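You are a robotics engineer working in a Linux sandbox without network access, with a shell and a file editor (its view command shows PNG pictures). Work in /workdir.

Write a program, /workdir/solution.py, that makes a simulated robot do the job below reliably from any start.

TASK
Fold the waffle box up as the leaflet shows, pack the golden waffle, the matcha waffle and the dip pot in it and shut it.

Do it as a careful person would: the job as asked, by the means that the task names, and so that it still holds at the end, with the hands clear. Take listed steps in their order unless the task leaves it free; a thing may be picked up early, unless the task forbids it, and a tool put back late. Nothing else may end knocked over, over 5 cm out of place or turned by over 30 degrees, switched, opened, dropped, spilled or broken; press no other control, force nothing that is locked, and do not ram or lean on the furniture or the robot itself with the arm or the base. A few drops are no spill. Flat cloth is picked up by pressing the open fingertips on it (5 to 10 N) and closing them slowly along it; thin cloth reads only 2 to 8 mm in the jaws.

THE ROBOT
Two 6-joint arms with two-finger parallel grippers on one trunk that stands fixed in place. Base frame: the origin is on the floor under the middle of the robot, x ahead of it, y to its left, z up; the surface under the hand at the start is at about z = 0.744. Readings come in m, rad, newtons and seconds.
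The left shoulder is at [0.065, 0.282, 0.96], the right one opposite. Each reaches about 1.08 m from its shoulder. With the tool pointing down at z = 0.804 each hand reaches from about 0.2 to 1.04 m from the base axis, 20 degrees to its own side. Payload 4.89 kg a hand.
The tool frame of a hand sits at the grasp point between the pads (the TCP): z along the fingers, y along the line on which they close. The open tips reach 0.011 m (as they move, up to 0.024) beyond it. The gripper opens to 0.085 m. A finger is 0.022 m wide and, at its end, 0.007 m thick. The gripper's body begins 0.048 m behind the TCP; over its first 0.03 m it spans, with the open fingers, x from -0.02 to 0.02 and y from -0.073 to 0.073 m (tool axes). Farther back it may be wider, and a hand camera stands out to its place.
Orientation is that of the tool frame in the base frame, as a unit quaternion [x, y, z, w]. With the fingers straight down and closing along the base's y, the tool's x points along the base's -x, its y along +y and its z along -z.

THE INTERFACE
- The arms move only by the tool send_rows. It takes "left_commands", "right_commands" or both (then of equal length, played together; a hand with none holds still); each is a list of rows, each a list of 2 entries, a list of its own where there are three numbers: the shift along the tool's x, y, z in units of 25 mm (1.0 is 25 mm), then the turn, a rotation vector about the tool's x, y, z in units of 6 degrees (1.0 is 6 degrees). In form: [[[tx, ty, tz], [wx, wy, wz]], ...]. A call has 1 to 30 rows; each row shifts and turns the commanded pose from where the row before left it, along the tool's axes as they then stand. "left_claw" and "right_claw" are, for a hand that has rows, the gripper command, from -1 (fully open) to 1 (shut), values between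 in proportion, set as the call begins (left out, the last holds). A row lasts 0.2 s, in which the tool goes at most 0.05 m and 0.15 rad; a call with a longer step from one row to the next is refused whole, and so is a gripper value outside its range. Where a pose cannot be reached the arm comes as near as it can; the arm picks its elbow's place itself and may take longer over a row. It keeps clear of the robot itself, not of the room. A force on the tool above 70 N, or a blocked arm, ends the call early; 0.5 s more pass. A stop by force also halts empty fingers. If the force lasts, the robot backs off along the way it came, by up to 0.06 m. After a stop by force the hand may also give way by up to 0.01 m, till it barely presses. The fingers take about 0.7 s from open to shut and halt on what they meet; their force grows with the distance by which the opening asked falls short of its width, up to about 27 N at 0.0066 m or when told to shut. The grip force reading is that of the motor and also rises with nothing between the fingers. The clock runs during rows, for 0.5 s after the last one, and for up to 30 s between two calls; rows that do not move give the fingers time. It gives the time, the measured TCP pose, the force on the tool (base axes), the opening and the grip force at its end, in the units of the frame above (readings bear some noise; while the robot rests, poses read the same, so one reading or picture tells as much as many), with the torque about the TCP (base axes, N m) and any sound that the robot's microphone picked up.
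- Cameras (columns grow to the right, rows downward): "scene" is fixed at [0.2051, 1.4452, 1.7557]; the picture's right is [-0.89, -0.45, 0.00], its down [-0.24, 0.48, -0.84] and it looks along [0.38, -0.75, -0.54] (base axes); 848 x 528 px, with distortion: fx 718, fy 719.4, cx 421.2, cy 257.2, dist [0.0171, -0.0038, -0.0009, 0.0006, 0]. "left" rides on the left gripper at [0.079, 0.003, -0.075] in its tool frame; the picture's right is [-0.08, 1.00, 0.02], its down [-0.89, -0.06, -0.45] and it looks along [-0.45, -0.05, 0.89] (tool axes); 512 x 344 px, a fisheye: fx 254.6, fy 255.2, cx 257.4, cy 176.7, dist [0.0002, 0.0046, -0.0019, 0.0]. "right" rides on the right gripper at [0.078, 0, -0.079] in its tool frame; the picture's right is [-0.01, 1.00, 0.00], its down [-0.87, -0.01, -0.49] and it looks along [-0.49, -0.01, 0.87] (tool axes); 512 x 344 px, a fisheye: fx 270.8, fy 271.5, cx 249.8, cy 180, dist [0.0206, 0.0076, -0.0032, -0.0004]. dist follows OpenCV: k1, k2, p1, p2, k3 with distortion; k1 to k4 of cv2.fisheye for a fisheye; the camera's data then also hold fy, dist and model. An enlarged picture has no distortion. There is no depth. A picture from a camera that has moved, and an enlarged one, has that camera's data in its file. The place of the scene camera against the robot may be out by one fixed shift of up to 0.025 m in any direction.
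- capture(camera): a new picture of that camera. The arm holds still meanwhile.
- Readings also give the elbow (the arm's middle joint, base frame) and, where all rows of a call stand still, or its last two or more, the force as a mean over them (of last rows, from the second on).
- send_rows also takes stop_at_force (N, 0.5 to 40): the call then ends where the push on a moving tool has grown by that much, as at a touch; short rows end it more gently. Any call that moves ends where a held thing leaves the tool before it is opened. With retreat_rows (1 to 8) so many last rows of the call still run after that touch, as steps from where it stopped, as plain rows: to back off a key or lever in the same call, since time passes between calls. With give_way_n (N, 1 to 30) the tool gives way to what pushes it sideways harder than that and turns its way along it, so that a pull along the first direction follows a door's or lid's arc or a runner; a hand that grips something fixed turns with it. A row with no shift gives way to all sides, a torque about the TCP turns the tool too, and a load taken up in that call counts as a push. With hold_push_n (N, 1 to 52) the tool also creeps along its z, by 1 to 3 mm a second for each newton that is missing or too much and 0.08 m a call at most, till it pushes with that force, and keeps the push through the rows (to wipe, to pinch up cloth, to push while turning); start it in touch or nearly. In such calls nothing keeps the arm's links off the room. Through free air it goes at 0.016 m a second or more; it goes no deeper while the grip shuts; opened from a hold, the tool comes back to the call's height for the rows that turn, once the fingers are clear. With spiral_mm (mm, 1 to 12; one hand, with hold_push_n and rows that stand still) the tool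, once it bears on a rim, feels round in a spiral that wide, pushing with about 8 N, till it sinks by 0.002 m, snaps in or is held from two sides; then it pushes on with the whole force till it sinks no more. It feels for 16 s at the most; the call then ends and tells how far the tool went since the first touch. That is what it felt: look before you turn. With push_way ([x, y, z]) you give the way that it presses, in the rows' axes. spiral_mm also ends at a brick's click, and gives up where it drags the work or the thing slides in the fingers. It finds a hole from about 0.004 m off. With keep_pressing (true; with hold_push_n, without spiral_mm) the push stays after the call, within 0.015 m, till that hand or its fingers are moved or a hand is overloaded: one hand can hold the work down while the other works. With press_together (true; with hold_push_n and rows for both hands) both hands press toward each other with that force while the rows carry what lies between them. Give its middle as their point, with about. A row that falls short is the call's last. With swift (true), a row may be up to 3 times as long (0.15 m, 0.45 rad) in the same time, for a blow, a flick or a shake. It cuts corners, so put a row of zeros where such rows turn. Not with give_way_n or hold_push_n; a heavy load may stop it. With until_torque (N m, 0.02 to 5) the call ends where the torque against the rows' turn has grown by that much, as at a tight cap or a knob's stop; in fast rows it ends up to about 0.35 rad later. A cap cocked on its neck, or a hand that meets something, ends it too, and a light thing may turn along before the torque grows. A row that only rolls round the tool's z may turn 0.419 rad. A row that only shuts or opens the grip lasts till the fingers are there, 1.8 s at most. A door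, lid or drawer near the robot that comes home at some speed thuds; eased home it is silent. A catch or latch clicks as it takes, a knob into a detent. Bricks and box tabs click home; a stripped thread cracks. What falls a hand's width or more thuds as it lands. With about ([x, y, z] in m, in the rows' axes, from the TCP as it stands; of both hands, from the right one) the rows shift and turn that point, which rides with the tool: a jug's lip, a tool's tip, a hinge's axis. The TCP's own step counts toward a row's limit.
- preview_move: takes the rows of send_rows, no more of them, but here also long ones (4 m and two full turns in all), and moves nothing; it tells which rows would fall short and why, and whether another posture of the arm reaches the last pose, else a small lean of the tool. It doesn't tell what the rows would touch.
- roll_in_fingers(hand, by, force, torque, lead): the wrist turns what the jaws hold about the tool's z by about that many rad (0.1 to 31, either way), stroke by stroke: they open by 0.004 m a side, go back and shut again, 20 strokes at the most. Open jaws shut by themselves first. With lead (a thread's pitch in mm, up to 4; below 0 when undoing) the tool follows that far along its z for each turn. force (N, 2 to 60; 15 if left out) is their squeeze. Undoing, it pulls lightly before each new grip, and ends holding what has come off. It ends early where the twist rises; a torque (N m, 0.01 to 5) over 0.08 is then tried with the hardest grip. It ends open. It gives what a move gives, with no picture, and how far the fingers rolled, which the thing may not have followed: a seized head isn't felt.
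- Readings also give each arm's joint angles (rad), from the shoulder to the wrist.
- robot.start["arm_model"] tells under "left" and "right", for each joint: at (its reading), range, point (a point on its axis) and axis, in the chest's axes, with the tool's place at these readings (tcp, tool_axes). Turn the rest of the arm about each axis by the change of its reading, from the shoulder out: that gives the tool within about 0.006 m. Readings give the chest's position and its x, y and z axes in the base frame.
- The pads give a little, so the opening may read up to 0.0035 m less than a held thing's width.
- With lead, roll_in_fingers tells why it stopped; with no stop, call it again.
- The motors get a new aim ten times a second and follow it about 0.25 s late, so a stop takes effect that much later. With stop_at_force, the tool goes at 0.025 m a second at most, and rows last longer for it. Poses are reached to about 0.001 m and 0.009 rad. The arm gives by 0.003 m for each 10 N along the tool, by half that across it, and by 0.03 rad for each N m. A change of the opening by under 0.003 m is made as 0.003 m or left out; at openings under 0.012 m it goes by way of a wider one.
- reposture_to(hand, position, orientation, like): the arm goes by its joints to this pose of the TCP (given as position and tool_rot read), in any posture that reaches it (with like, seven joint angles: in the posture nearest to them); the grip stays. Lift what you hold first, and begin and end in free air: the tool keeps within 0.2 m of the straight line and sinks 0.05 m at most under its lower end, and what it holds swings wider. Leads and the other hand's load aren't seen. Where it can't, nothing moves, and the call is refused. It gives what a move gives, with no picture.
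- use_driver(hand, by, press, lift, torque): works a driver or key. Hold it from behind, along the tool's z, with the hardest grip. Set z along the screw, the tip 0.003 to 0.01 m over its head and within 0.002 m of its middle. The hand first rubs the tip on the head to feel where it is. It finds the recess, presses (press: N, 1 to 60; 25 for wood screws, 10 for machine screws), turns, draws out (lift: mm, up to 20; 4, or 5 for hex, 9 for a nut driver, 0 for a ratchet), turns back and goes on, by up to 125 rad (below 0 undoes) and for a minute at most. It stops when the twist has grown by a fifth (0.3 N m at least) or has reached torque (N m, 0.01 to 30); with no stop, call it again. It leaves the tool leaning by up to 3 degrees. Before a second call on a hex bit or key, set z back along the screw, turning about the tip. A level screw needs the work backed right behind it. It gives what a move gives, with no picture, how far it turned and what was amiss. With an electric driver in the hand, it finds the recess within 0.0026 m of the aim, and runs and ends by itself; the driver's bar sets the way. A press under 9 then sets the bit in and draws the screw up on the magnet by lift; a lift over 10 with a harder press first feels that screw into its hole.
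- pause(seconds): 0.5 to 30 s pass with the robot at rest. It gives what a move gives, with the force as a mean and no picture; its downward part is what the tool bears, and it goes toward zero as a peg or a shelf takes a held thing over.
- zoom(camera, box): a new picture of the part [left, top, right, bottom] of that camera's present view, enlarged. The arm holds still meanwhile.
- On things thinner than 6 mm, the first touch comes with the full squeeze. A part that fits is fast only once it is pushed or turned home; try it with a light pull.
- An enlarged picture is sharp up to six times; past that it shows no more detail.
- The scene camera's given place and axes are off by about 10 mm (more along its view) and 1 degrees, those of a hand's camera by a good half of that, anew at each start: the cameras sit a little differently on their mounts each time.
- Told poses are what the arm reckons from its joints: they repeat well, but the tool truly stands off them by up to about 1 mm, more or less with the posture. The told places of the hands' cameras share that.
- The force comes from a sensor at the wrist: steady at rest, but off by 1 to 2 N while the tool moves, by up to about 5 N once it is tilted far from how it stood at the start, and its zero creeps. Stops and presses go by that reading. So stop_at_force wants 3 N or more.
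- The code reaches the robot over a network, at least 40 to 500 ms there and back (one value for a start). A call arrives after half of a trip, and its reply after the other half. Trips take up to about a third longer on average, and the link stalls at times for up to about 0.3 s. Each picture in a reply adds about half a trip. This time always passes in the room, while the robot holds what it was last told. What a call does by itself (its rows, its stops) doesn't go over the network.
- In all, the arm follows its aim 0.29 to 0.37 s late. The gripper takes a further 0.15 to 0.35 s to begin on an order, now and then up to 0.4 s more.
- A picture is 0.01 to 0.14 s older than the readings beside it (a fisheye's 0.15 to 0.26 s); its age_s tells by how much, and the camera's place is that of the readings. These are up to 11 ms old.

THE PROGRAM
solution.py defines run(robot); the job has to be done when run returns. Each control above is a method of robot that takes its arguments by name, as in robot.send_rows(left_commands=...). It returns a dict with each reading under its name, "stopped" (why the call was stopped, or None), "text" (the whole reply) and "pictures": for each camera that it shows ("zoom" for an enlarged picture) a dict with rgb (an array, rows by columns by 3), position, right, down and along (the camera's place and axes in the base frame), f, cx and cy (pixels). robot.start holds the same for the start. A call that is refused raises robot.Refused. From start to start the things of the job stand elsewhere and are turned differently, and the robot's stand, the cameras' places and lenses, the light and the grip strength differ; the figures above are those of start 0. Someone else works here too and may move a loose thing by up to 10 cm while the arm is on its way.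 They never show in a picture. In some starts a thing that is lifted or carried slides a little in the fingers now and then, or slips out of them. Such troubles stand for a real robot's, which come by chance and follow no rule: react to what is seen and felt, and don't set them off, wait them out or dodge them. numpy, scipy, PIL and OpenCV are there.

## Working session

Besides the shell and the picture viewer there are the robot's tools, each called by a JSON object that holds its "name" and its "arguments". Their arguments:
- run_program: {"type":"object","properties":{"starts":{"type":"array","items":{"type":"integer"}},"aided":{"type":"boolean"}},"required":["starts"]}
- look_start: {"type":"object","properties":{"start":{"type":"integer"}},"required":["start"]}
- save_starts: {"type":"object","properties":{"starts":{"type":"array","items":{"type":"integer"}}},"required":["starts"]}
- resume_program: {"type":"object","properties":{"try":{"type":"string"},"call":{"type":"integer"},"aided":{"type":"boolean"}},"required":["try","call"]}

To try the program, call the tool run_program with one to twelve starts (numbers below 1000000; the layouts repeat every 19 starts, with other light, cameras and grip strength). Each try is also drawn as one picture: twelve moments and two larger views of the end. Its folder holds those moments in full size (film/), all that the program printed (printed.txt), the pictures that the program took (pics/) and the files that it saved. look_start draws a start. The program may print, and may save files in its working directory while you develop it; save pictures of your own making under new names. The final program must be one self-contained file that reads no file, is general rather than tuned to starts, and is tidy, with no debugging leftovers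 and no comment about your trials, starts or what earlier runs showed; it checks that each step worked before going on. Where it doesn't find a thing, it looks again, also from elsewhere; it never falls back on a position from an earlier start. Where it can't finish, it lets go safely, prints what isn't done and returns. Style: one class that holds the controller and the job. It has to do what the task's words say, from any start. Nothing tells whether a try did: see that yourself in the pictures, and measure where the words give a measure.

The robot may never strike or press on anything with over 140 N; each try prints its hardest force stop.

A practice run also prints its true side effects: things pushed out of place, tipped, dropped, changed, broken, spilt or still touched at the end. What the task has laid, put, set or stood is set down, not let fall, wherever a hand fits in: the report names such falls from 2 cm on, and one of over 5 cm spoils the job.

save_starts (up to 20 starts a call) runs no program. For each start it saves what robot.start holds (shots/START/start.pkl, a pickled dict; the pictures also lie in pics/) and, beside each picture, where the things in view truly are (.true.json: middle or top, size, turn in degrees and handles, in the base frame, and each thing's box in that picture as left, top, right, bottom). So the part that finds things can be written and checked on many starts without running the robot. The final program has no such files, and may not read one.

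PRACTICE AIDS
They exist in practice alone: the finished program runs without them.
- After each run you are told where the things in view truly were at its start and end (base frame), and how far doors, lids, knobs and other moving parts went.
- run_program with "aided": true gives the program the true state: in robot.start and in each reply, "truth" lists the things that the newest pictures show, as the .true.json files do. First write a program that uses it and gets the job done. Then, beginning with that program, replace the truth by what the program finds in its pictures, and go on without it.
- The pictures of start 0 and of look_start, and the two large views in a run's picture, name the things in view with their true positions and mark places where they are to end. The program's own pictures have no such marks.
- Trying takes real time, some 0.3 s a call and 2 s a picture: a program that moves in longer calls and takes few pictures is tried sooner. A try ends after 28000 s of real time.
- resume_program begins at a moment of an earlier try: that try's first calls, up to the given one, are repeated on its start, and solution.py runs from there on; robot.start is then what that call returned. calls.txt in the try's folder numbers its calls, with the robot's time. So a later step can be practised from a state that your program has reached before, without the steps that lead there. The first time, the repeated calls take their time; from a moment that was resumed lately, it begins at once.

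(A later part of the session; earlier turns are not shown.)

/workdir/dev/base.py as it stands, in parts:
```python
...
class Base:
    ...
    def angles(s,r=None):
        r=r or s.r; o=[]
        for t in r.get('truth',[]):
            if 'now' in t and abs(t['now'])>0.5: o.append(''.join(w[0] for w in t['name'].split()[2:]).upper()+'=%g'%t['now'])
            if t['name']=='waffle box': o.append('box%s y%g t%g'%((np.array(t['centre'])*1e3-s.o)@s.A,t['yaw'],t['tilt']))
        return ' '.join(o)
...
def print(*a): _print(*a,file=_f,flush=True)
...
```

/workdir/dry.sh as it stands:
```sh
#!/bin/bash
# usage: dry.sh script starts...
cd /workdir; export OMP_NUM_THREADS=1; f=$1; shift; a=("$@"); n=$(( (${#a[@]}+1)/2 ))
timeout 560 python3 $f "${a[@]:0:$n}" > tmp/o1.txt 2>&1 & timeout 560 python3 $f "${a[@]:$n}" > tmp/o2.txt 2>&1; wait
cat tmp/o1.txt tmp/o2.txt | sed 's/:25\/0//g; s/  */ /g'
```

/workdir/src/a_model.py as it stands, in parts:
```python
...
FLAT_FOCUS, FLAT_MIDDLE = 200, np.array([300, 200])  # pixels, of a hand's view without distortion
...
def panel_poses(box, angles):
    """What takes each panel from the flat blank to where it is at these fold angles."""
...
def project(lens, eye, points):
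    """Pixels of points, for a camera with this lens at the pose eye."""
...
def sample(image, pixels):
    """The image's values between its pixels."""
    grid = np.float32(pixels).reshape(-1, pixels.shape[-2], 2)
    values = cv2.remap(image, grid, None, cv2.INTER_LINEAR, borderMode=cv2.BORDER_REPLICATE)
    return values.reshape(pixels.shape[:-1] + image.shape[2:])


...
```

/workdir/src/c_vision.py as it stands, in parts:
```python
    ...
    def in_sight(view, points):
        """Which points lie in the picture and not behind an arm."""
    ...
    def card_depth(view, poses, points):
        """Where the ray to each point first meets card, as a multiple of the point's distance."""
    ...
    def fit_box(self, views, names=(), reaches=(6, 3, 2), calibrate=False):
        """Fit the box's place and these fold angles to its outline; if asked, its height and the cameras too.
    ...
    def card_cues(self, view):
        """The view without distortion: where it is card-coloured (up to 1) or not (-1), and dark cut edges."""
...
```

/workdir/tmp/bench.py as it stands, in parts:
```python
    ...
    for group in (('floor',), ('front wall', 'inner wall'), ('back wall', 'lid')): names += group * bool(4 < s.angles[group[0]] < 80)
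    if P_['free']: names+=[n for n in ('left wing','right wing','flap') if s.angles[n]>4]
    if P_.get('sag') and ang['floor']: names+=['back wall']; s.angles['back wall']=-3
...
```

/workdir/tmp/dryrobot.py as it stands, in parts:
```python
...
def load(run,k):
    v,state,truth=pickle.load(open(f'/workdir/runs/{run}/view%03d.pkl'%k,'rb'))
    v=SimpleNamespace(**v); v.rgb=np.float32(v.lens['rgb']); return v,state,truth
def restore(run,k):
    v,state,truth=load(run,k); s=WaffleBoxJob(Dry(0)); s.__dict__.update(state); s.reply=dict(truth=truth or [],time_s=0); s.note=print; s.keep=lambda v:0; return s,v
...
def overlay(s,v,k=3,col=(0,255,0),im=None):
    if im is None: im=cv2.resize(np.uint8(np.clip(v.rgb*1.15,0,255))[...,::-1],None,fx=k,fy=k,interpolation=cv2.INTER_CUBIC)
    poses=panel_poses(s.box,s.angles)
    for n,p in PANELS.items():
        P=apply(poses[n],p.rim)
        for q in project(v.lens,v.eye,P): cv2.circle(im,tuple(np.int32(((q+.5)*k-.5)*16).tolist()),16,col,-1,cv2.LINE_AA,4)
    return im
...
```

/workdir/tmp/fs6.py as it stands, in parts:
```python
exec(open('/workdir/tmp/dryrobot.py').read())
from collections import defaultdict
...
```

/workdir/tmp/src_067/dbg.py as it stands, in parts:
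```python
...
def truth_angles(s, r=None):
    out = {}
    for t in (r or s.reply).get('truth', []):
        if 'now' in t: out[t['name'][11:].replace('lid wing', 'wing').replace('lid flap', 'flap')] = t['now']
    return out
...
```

```bash
cd /workdir && sed -n '/def card_cues/,/def find_table/p' src/c_vision.py
```

```text
    def card_cues(self, view):
        """The view without distortion: where it is card-coloured (up to 1) or not (-1), and dark cut edges."""
        rays = np.dstack([*np.meshgrid(*(np.arange(-half, half) for half in FLAT_MIDDLE)),
                          np.full(2 * FLAT_MIDDLE[::-1], FLAT_FOCUS)]) @ view.eye[:3, :3].T
        points = view.eye[:3, 3] + rays * (view.eye[2, 3] - self.place[2]) / np.maximum(-rays[..., 2:], 20)
        seen = cv2.resize(np.float32(self.in_sight(view, points[2::4, 2::4])), points.shape[1::-1]) > 0.9
        red, _, blue = np.moveaxis(np.log(sample(view.rgb, project(view.lens, view.eye, points)) + 8), 2, 0)
        warmth = cv2.GaussianBlur(red - blue, (0, 0), 0.8)
        warmth -= np.percentile(warmth[seen], 20)
        card = np.clip(np.minimum(warmth - 0.27, 0.85 - warmth) / 0.08, -1, 1)
        dark = cv2.morphologyEx(red, cv2.MORPH_BLACKHAT, np.ones((7, 7)))
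        return card * seen, np.clip(cv2.GaussianBlur(dark, (0, 0), 1.5) * 8 - 0.6, 0, 1) * seen

    def match_box(self, views, names):
        """The place and the angles of these folds at which the box covers what looks like card.

        Returns two answers, the likelier first: one found from what is expected, one from guessed angles.
        """
        cues = [(inv(view.eye), *self.card_cues(view)) for view in views]
        expected = np.r_[self.place, [self.angles[name] for name in names]]

        def likeness(values):
            poses = panel_poses(level(values[:4]), {**self.angles, **dict(zip(names, values[4:]))})
            total = -2 * np.minimum(abs(values - expected), 20).sum()
            total += 30 * min(0, min(apply(poses[name], PANELS[name].corners)[:, 2].min() for name in PANELS) - values[2])
            for inward, card, dark in cues:
                covered = np.zeros(card.shape, np.uint8)
                for name, panel in PANELS.items():
                    pose = inward @ poses[name]
                    cv2.fillPoly(covered, [np.int32(16 * flat_pixels(apply(pose, panel.corners)))], 1, shift=4)
                    if name in names:
                        rim = apply(pose, panel.rim)
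                        facing = np.maximum(-(unit(rim) @ pose[:3, :3] * panel.normals).sum(1), 0)
                        total += 20 * (facing * panel.cut) @ sample(dark, flat_pixels(rim))
                total += cv2.mean(card, covered)[0] * cv2.countNonZero(covered)
            return total

        def climb(values, stages):
            best = likeness(values)
            for size, moves in stages:
                for _ in range(4 if size else 1):
                    before = best
                    for move in moves:
                        amounts = (-size, size) if size else np.arange(-15, 120, 7) - values @ move
                        for trial in values + np.outer(amounts, move):
                            score = likeness(trial)
                            if score > best:
                                values, best = trial, score
                    if best == before:
                        break
            return values

        units = np.eye(len(expected))
        shifts, bends = [units[0], units[1], units[3] / 4], dict(zip(names, units[4:]))
        pairs = [bends[PANELS[name].parent] - share * bends[name]
                 for name in names if PANELS[name].parent in names for share in (1, 1.5)]
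        pairs += [share * bend + np.r_[self.box[:3, :3] @ PANELS[name].out, np.zeros(len(names) + 1)]
                  for name, bend in bends.items() for share in (-2, -1, -0.5, 0.5, 1, 2)]
        fine = [(size, [*shifts, *bends.values(), *pairs]) for size in (8, 4, 2)]
        guesses = np.random.default_rng(0).uniform(0, 100, (100 * len(names), len(names)))
        guesses = sorted((np.r_[self.place, guess] for guess in guesses), key=likeness)[-4:]
        answers = (climb(expected, [(40, shifts), (16, shifts), (None, bends.values()), *fine]),
                   max((climb(guess, fine) for guess in (expected, *guesses)), key=likeness))
        return sorted(answers, key=likeness, reverse=True)

    def find_box(self, views, names):
        """Fit the box to the views. Returns the share of its outline that fits, and the greatest change of an angle."""
        expected, fits = self.angles, []
        for values in self.match_box(views, names):
            self.place, self.angles = values[:4].copy(), {**expected, **dict(zip(names, values[4:]))}
            share = self.fit_box(views, names)
            change = max((abs(self.angles[name] - expected[name]) for name in names), default=0)
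            fits.append((share + 0.16 * (change < 15) - 0.08 * len(fits), share, change, self.place, self.angles))
        _, share, change, self.place, self.angles = max(fits, key=lambda fit: fit[0])
        self.note('box', *['%.2f' % f[1] for f in fits], '%.2f' % share, self.box_error(), self.angle_error(names))  #dbg
        return share, change

    def card_points(self, names=PANELS):
        poses = panel_poses(self.box, self.angles)
        return np.concatenate([apply(poses[name], PANELS[name].corners) for name in names])

    def inspect(self, hand, *names):
        """See where the box is and how it is folded, at these creases and those that stand free."""
        points = self.card_points([*PANELS, *names * 4])
        for group in (('floor', 'back wall'), ('front wall', 'inner wall'), ('back wall', 'lid')):
            names += group * bool(4 < self.angles[group[0]] < 80)
        names, views = [name for name in PANELS if name in names], []
        place, expected = self.place, self.angles
        for distance, least in ((250, 0.5), (280, 0.46), (430, 0.42), (250, 0.38)):
            views = views[-1:] + [self.look(hand, points, distance, views)]
            self.place, self.angles = place, expected
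            share, change = self.find_box(views, names)
            if share < least:
                points = self.card_points()
            elif len(views) > 1 or (change < 13 and 'lid' not in names):
                return
        self.place, self.angles = place, expected
        raise RuntimeError("the box can't be made out")

    def check(self, hand, name, least, *names):
        """Make sure by sight that a panel is folded at least so far."""
        self.inspect(hand, name, *names)
        self.note('CHECK', name, self.true_angles())  #dbg
        if self.angles[name] < least:
            raise RuntimeError(f'the {name} is not folded')

    def find_table(self, views):
```

```bash
cd /workdir && cat > tmp/b1.py <<'EOF'
exec(open('/workdir/tmp/dryrobot.py').read())
import glob,re
run=sys.argv[1]
L=open('/workdir/runs/%s/log.txt'%run).read().split('\n')
for a,b in zip(L,L[1:]):
    if 'STEP' in a and float(sys.argv[2])<float(a.split()[0])<float(sys.argv[3]): print(a)
    if ' view ' in a and ' box ' in b and float(sys.argv[2])<float(a.split()[0])<float(sys.argv[3]):
        k=int(a.split()[2]); v,st,tr=load(run,k)
        print(k,re.sub(' +',' ',b),'| before',{n:round(float(st['angles'][n])) for n in ('floor','back wall','lid','left wing','right wing')}.values())
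EOF
python3 tmp/b1.py 068_start118 930 1290 | sed 's/dict_values//'
```

```text
35 958 box 0.59 0.62 0.59 true-est [0.1 0.3 0.5] yaw 0.5 t0 BW 25/26 L 6/? | before ([0, 30, 5, 0, 0])
36 966 box 0.57 0.56 0.57 true-est [-2.3 0.7 0.5] yaw -0.0 t0 BW 25/26 L 6/3 | before ([0, 25, 6, 0, 0])
966 STEP fold_up right wing
37 1004 box 0.77 0.60 0.77 true-est [-3.3 10.4 40.5] yaw -0.3 t29 F 26/? BW 1/26 | before ([28, -3, 0, 0, 0])
38 1069 box 0.60 0.58 0.60 true-est [-3.9 9.7 40.5] yaw -0.6 t29 F 30/? BW 1/26 RW 100/97 | before ([26, 1, 0, 0, 88])
1069 STEP fold_up left wing
39 1099 box 0.46 0.44 0.46 true-est [0.2 0.1 0.5] yaw 0.3 t0 BW -0/29 L 57/4 | before ([0, 25, 6, 0, 100])
40 1111 box 0.51 0.47 0.51 true-est [-0.6 0.1 0.5] yaw 0.3 t0 BW 34/29 L -2/4 | before ([0, 0, 57, 0, 103])
41 1139 box 0.68 0.71 0.68 true-est [-1.4 11.8 44.5] yaw -0.1 t33 F 28/? BW -2/30 | before ([29, -3, 0, 0, 99])
42 1192 box 0.73 0.75 0.73 true-est [-4. 11.9 44.5] yaw -0.4 t33 F 34/? BW -2/30 LW 93/95 | before ([28, -2, 0, 88, 97])
1192 STEP fold_up flap
43 1228 box 0.39 0.44 0.39 true-est [0. 0.2 0.5] yaw -0.0 t0 BW 10/31 L 42/5 | before ([0, 34, -2, 93, 99])
44 1240 box 0.43 0.45 0.43 true-est [-2.6 0.2 0.5] yaw 0.2 t0 BW 3/31 L 47/5 | before ([0, 10, 42, 99, 99])
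45 1248 box 0.43 0.45 0.43 true-est [-2.7 0.5 0.5] yaw 0.4 t0 BW -12/? L 102/? | before ([0, 3, 47, 89, 98])
46 1285 box 0.48 0.48 0.48 true-est [-0.3 12.9 45.5] yaw 0.1 t34  | before ([87, -3, 0, 93, 99])
```

```bash
cd /workdir && cat > tmp/b2.py <<'EOF'
exec(open('/workdir/tmp/dryrobot.py').read())
rows=[]
for a in sys.argv[1:]:
    run,k=a.split(':'); s,v=restore(run,int(k)); tr=s.reply['truth']; s.angles.update(truth_angles(s))
    card,dark=s.card_cues(v)
    im=overlay(s,v,1); c=cv2.resize(np.uint8(np.dstack([127+127*card,127+127*card,np.maximum(127+127*card,255*dark)])),(512,344))
    rows.append(np.hstack([im,c])); s.note=lambda *a:0
    print(a,'share at truth',s.fit_box([v],['back wall','lid']),s.angle_error(['back wall','lid']))
cv2.imwrite('sheet.png',np.vstack(rows))
EOF
python3 tmp/b2.py 068_start118:39 068_start118:43 068_start118:44
```

```text
068_start118:39 share at truth 0.7514792899408284 BW 31/29 L 3/4
068_start118:43 share at truth 0.756838905775076 BW 34/31 L 0/5
068_start118:44 share at truth 0.7701149425287356 BW 31/31 L 5/5
```

View /workdir/tmp/sheet.png

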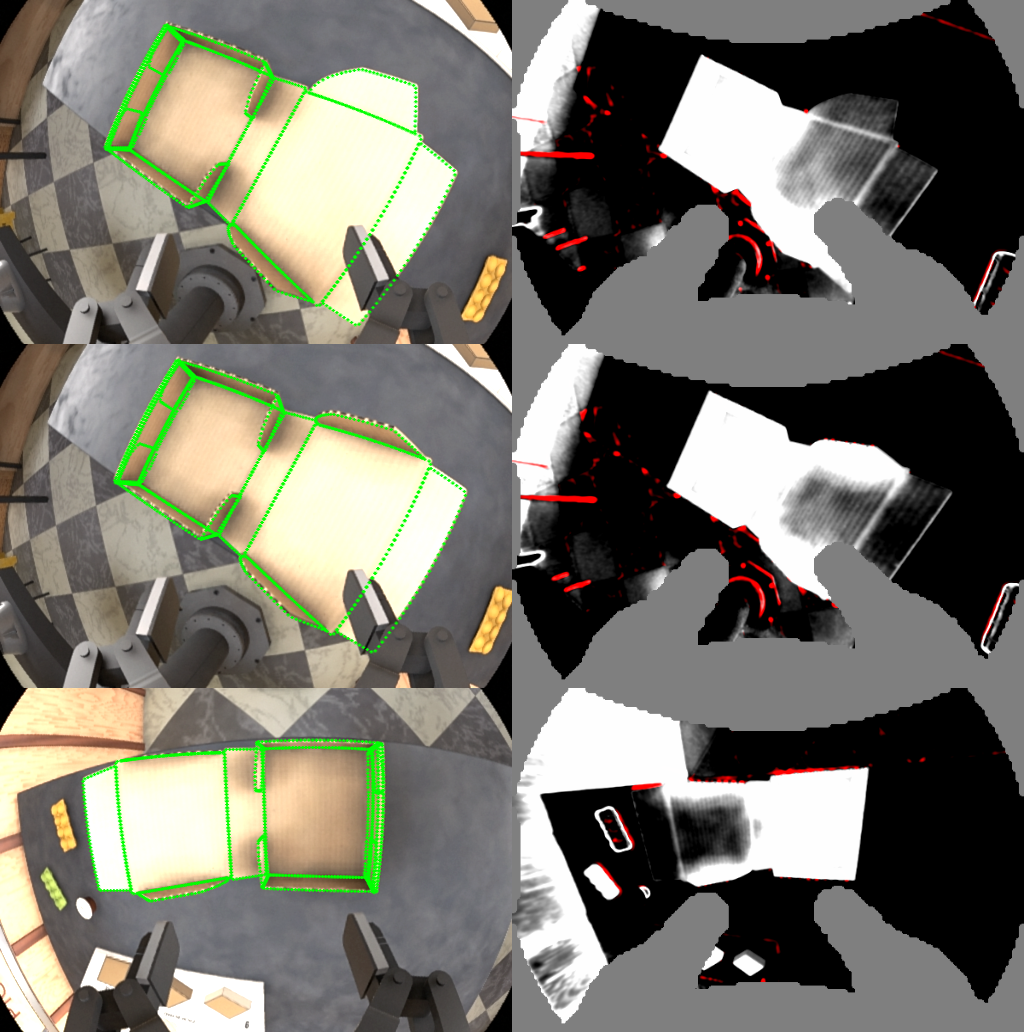

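```bash
cd /workdir && cat > tmp/b3.py <<'EOF'
exec(open('/workdir/tmp/dryrobot.py').read())
import glob,re
runs=sorted(glob.glob('/workdir/runs/06[678]_*')); part=int(sys.argv[1]); np.set_printoptions(precision=2)
for d in runs[part::2]:
    run=d.split('/')[-1]; out=[]
    for k in range(18,90,4):
        try: s,v=restore(run,k)
        except FileNotFoundError: break
        if not s.truth('waffle box') or s.angles['floor']>3 or s.packed or s.carried: continue
        s.angles.update(truth_angles(s))
        rays=np.dstack([*np.meshgrid(*(np.arange(-h,h,4) for h in FLAT_MIDDLE)),np.full(FLAT_MIDDLE[::-1]//2,FLAT_FOCUS)])@v.eye[:3,:3].T
        P=v.eye[:3,3]+rays*(v.eye[2,3]-s.place[2])/np.maximum(-rays[...,2:],20)
        seen=s.in_sight(v,P); c=sample(v.rgb,project(v.lens,v.eye,P))
        on=cv2.erode(np.uint8(np.isfinite(s.card_depth(v,panel_poses(s.box,s.angles),P))&seen),np.ones((5,5)))>0
        if on.sum()<100: continue
        w=np.log(c[...,0]+8)-np.log(c[...,2]+8); ref=np.percentile(w[seen],20); w-=ref
        out.append((np.percentile(w[on],10),np.percentile(w[on],90),np.percentile(c[on][:,0],90),(c[on][:,0]>245).mean(),np.percentile(w[on&(c[...,0]<235)],10) if (on&(c[...,0]<235)).any() else 1,ref))
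    o=np.array(out)
    if len(o): print(run[1:3]+run[9:],'w10 %.2f w90 %.2f red %.0f clip %.2f unclipped w10 %.2f ref %.2f'%(o[:,0].min(),o[:,1].max(),o[:,2].max(),o[:,3].max(),o[:,4].min(),o[:,5].mean()))
EOF
./dry.sh tmp/b3.py 0 1 | sort -k3 -n; cat tmp/a3.py
```

```text
66113 w10 0.00 w90 0.46 red 220 clip 0.00 unclipped w10 0.00 ref -0.03
67105 w10 0.24 w90 0.60 red 255 clip 0.55 unclipped w10 0.33 ref -0.02
68115 w10 0.26 w90 0.63 red 255 clip 0.81 unclipped w10 0.37 ref 0.01
68120 w10 0.28 w90 0.59 red 255 clip 0.74 unclipped w10 0.42 ref 0.01
67101 w10 0.29 w90 0.41 red 224 clip 0.00 unclipped w10 0.29 ref -0.02
6797 w10 0.29 w90 0.48 red 240 clip 0.00 unclipped w10 0.29 ref -0.11
6697 w10 0.30 w90 0.58 red 254 clip 0.39 unclipped w10 0.35 ref -0.10
68101 w10 0.31 w90 0.80 red 218 clip 0.00 unclipped w10 0.31 ref -0.03
66102 w10 0.32 w90 0.93 red 231 clip 0.00 unclipped w10 0.32 ref -0.01
67102 w10 0.32 w90 0.64 red 241 clip 0.03 unclipped w10 0.33 ref -0.02
67112 w10 0.32 w90 0.53 red 255 clip 0.57 unclipped w10 0.32 ref 0.01
67109 w10 0.34 w90 0.57 red 225 clip 0.00 unclipped w10 0.34 ref -0.02
66108 w10 0.35 w90 0.67 red 231 clip 0.00 unclipped w10 0.35 ref 0.01
67110 w10 0.35 w90 0.63 red 255 clip 0.62 unclipped w10 0.39 ref 0.01
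6799 w10 0.35 w90 0.64 red 242 clip 0.02 unclipped w10 0.35 ref 0.02
68111 w10 0.35 w90 0.62 red 255 clip 0.66 unclipped w10 0.40 ref -0.08
68118 w10 0.35 w90 0.48 red 254 clip 0.36 unclipped w10 0.35 ref -0.04
67107 w10 0.36 w90 0.68 red 212 clip 0.00 unclipped w10 0.36 ref -0.15
6899 w10 0.36 w90 0.66 red 241 clip 0.06 unclipped w10 0.36 ref 0.02
68127 w10 0.37 w90 0.74 red 231 clip 0.00 unclipped w10 0.37 ref 0.01
6699 w10 0.39 w90 0.64 red 238 clip 0.01 unclipped w10 0.39 ref 0.01
67106 w10 0.39 w90 0.80 red 255 clip 0.44 unclipped w10 0.39 ref -0.07
67113 w10 0.39 w90 0.61 red 220 clip 0.00 unclipped w10 0.39 ref -0.04
68114 w10 0.39 w90 0.71 red 226 clip 0.00 unclipped w10 0.39 ref -0.06
68130 w10 0.39 w90 0.72 red 199 clip 0.00 unclipped w10 0.39 ref -0.06
66104 w10 0.40 w90 0.76 red 237 clip 0.01 unclipped w10 0.40 ref -0.08
68104 w10 0.41 w90 0.75 red 223 clip 0.00 unclipped w10 0.41 ref -0.09
6696 w10 0.42 w90 0.67 red 255 clip 0.36 unclipped w10 0.43 ref 0.04
6698 w10 0.42 w90 0.82 red 226 clip 0.01 unclipped w10 0.42 ref 0.01
68106 w10 0.43 w90 0.87 red 246 clip 0.11 unclipped w10 0.43 ref -0.08
67100 w10 0.44 w90 0.72 red 246 clip 0.15 unclipped w10 0.44 ref -0.00
68117 w10 0.44 w90 0.78 red 254 clip 0.30 unclipped w10 0.43 ref -0.01
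exec(open('/workdir/tmp/dryrobot.py').read())
for run,k0,groups in (('066_start97',92,[[92],[92,93],[93],[93,94],[96],[96,97],[99,100],[103,104]]),('066_start102',93,[[93]]),('066_start102',91,[[91],[91,92]])):
  for g in groups:
    s,_=restore(run,k0); views=[restore(run,k)[1] for k in g]; t=time.time()
    s.note=lambda *a:print(g,*a,'%.1fs'%(time.time()-t))
    s.find_box(views,BACK)
```

```bash
cd /workdir && ls src dev tmp | head -150 && wc -l src/*.py
```

```text
dev:
base.py
e1.py
e2.py
e3.py
r.py
r_close.py
vis.py
x1.py
x10.py
x2.py
x3.py
x4.py
x5.py
x6.py
x7.py
x8.py
x9.py

src:
a_model.py
b_motion.py
c_vision.py
d_plan.py
dbg.py
e_fold.py
f_pack.py
g_run.py

tmp:
a.png
a1.py
a2.py
a3.py
a4.py
b1.py
b2.py
b3.py
bench.pkl
bench.py
blank.png
bshow.py
bsum.py
dryrobot.py
e1.py
ed.py
embed.py
folded0.pkl
folded1.pkl
folded10.pkl
folded11.pkl
folded12.pkl
folded13.pkl
folded14.pkl
folded15.pkl
folded16.pkl
folded17.pkl
folded18.pkl
folded2.pkl
folded3.pkl
folded4.pkl
folded5.pkl
folded6.pkl
folded7.pkl
folded8.pkl
folded9.pkl
fs1.py
fs2.py
fs3.py
fs4.py
fs4_0.pkl
fs4_1.pkl
fs5.py
fs6.py
fsitems.pkl
fsrows.pkl
g.png
g.py
geo.py
lay.py
log.txt
m0.png
m1.png
m2.png
m3.png
mkbench.py
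mont.py
o1.txt
o2.txt
p1.py
p2.py
p3.py
p4.py
r.py
res0.pkl
res1.pkl
room.py
rooms.pkl
sheet.png
sk0.png
sk1.png
sk10.png
sk11.png
sk12.png
sk13.png
sk14.png
sk15.png
sk16.png
sk17.png
sk18.png
sk2.png
sk3.png
sk4.png
sk5.png
sk6.png
sk7.png
sk8.png
sk9.png
sol_new.py
src_059
src_060
src_065
src_067
state.py
sub.py
t1.py
t10.py
t11.py
t2.py
t3.py
t4.py
t5.py
t6.out
t6.py
t7.py
t8.py
t9.py
tilts.py
top.png
top.py
v1.py
v2.py
v3.py
   328 src/a_model.py
   199 src/b_motion.py
   486 src/c_vision.py
   214 src/d_plan.py
    74 src/dbg.py
   203 src/e_fold.py
   339 src/f_pack.py
    65 src/g_run.py
  1908 total
```

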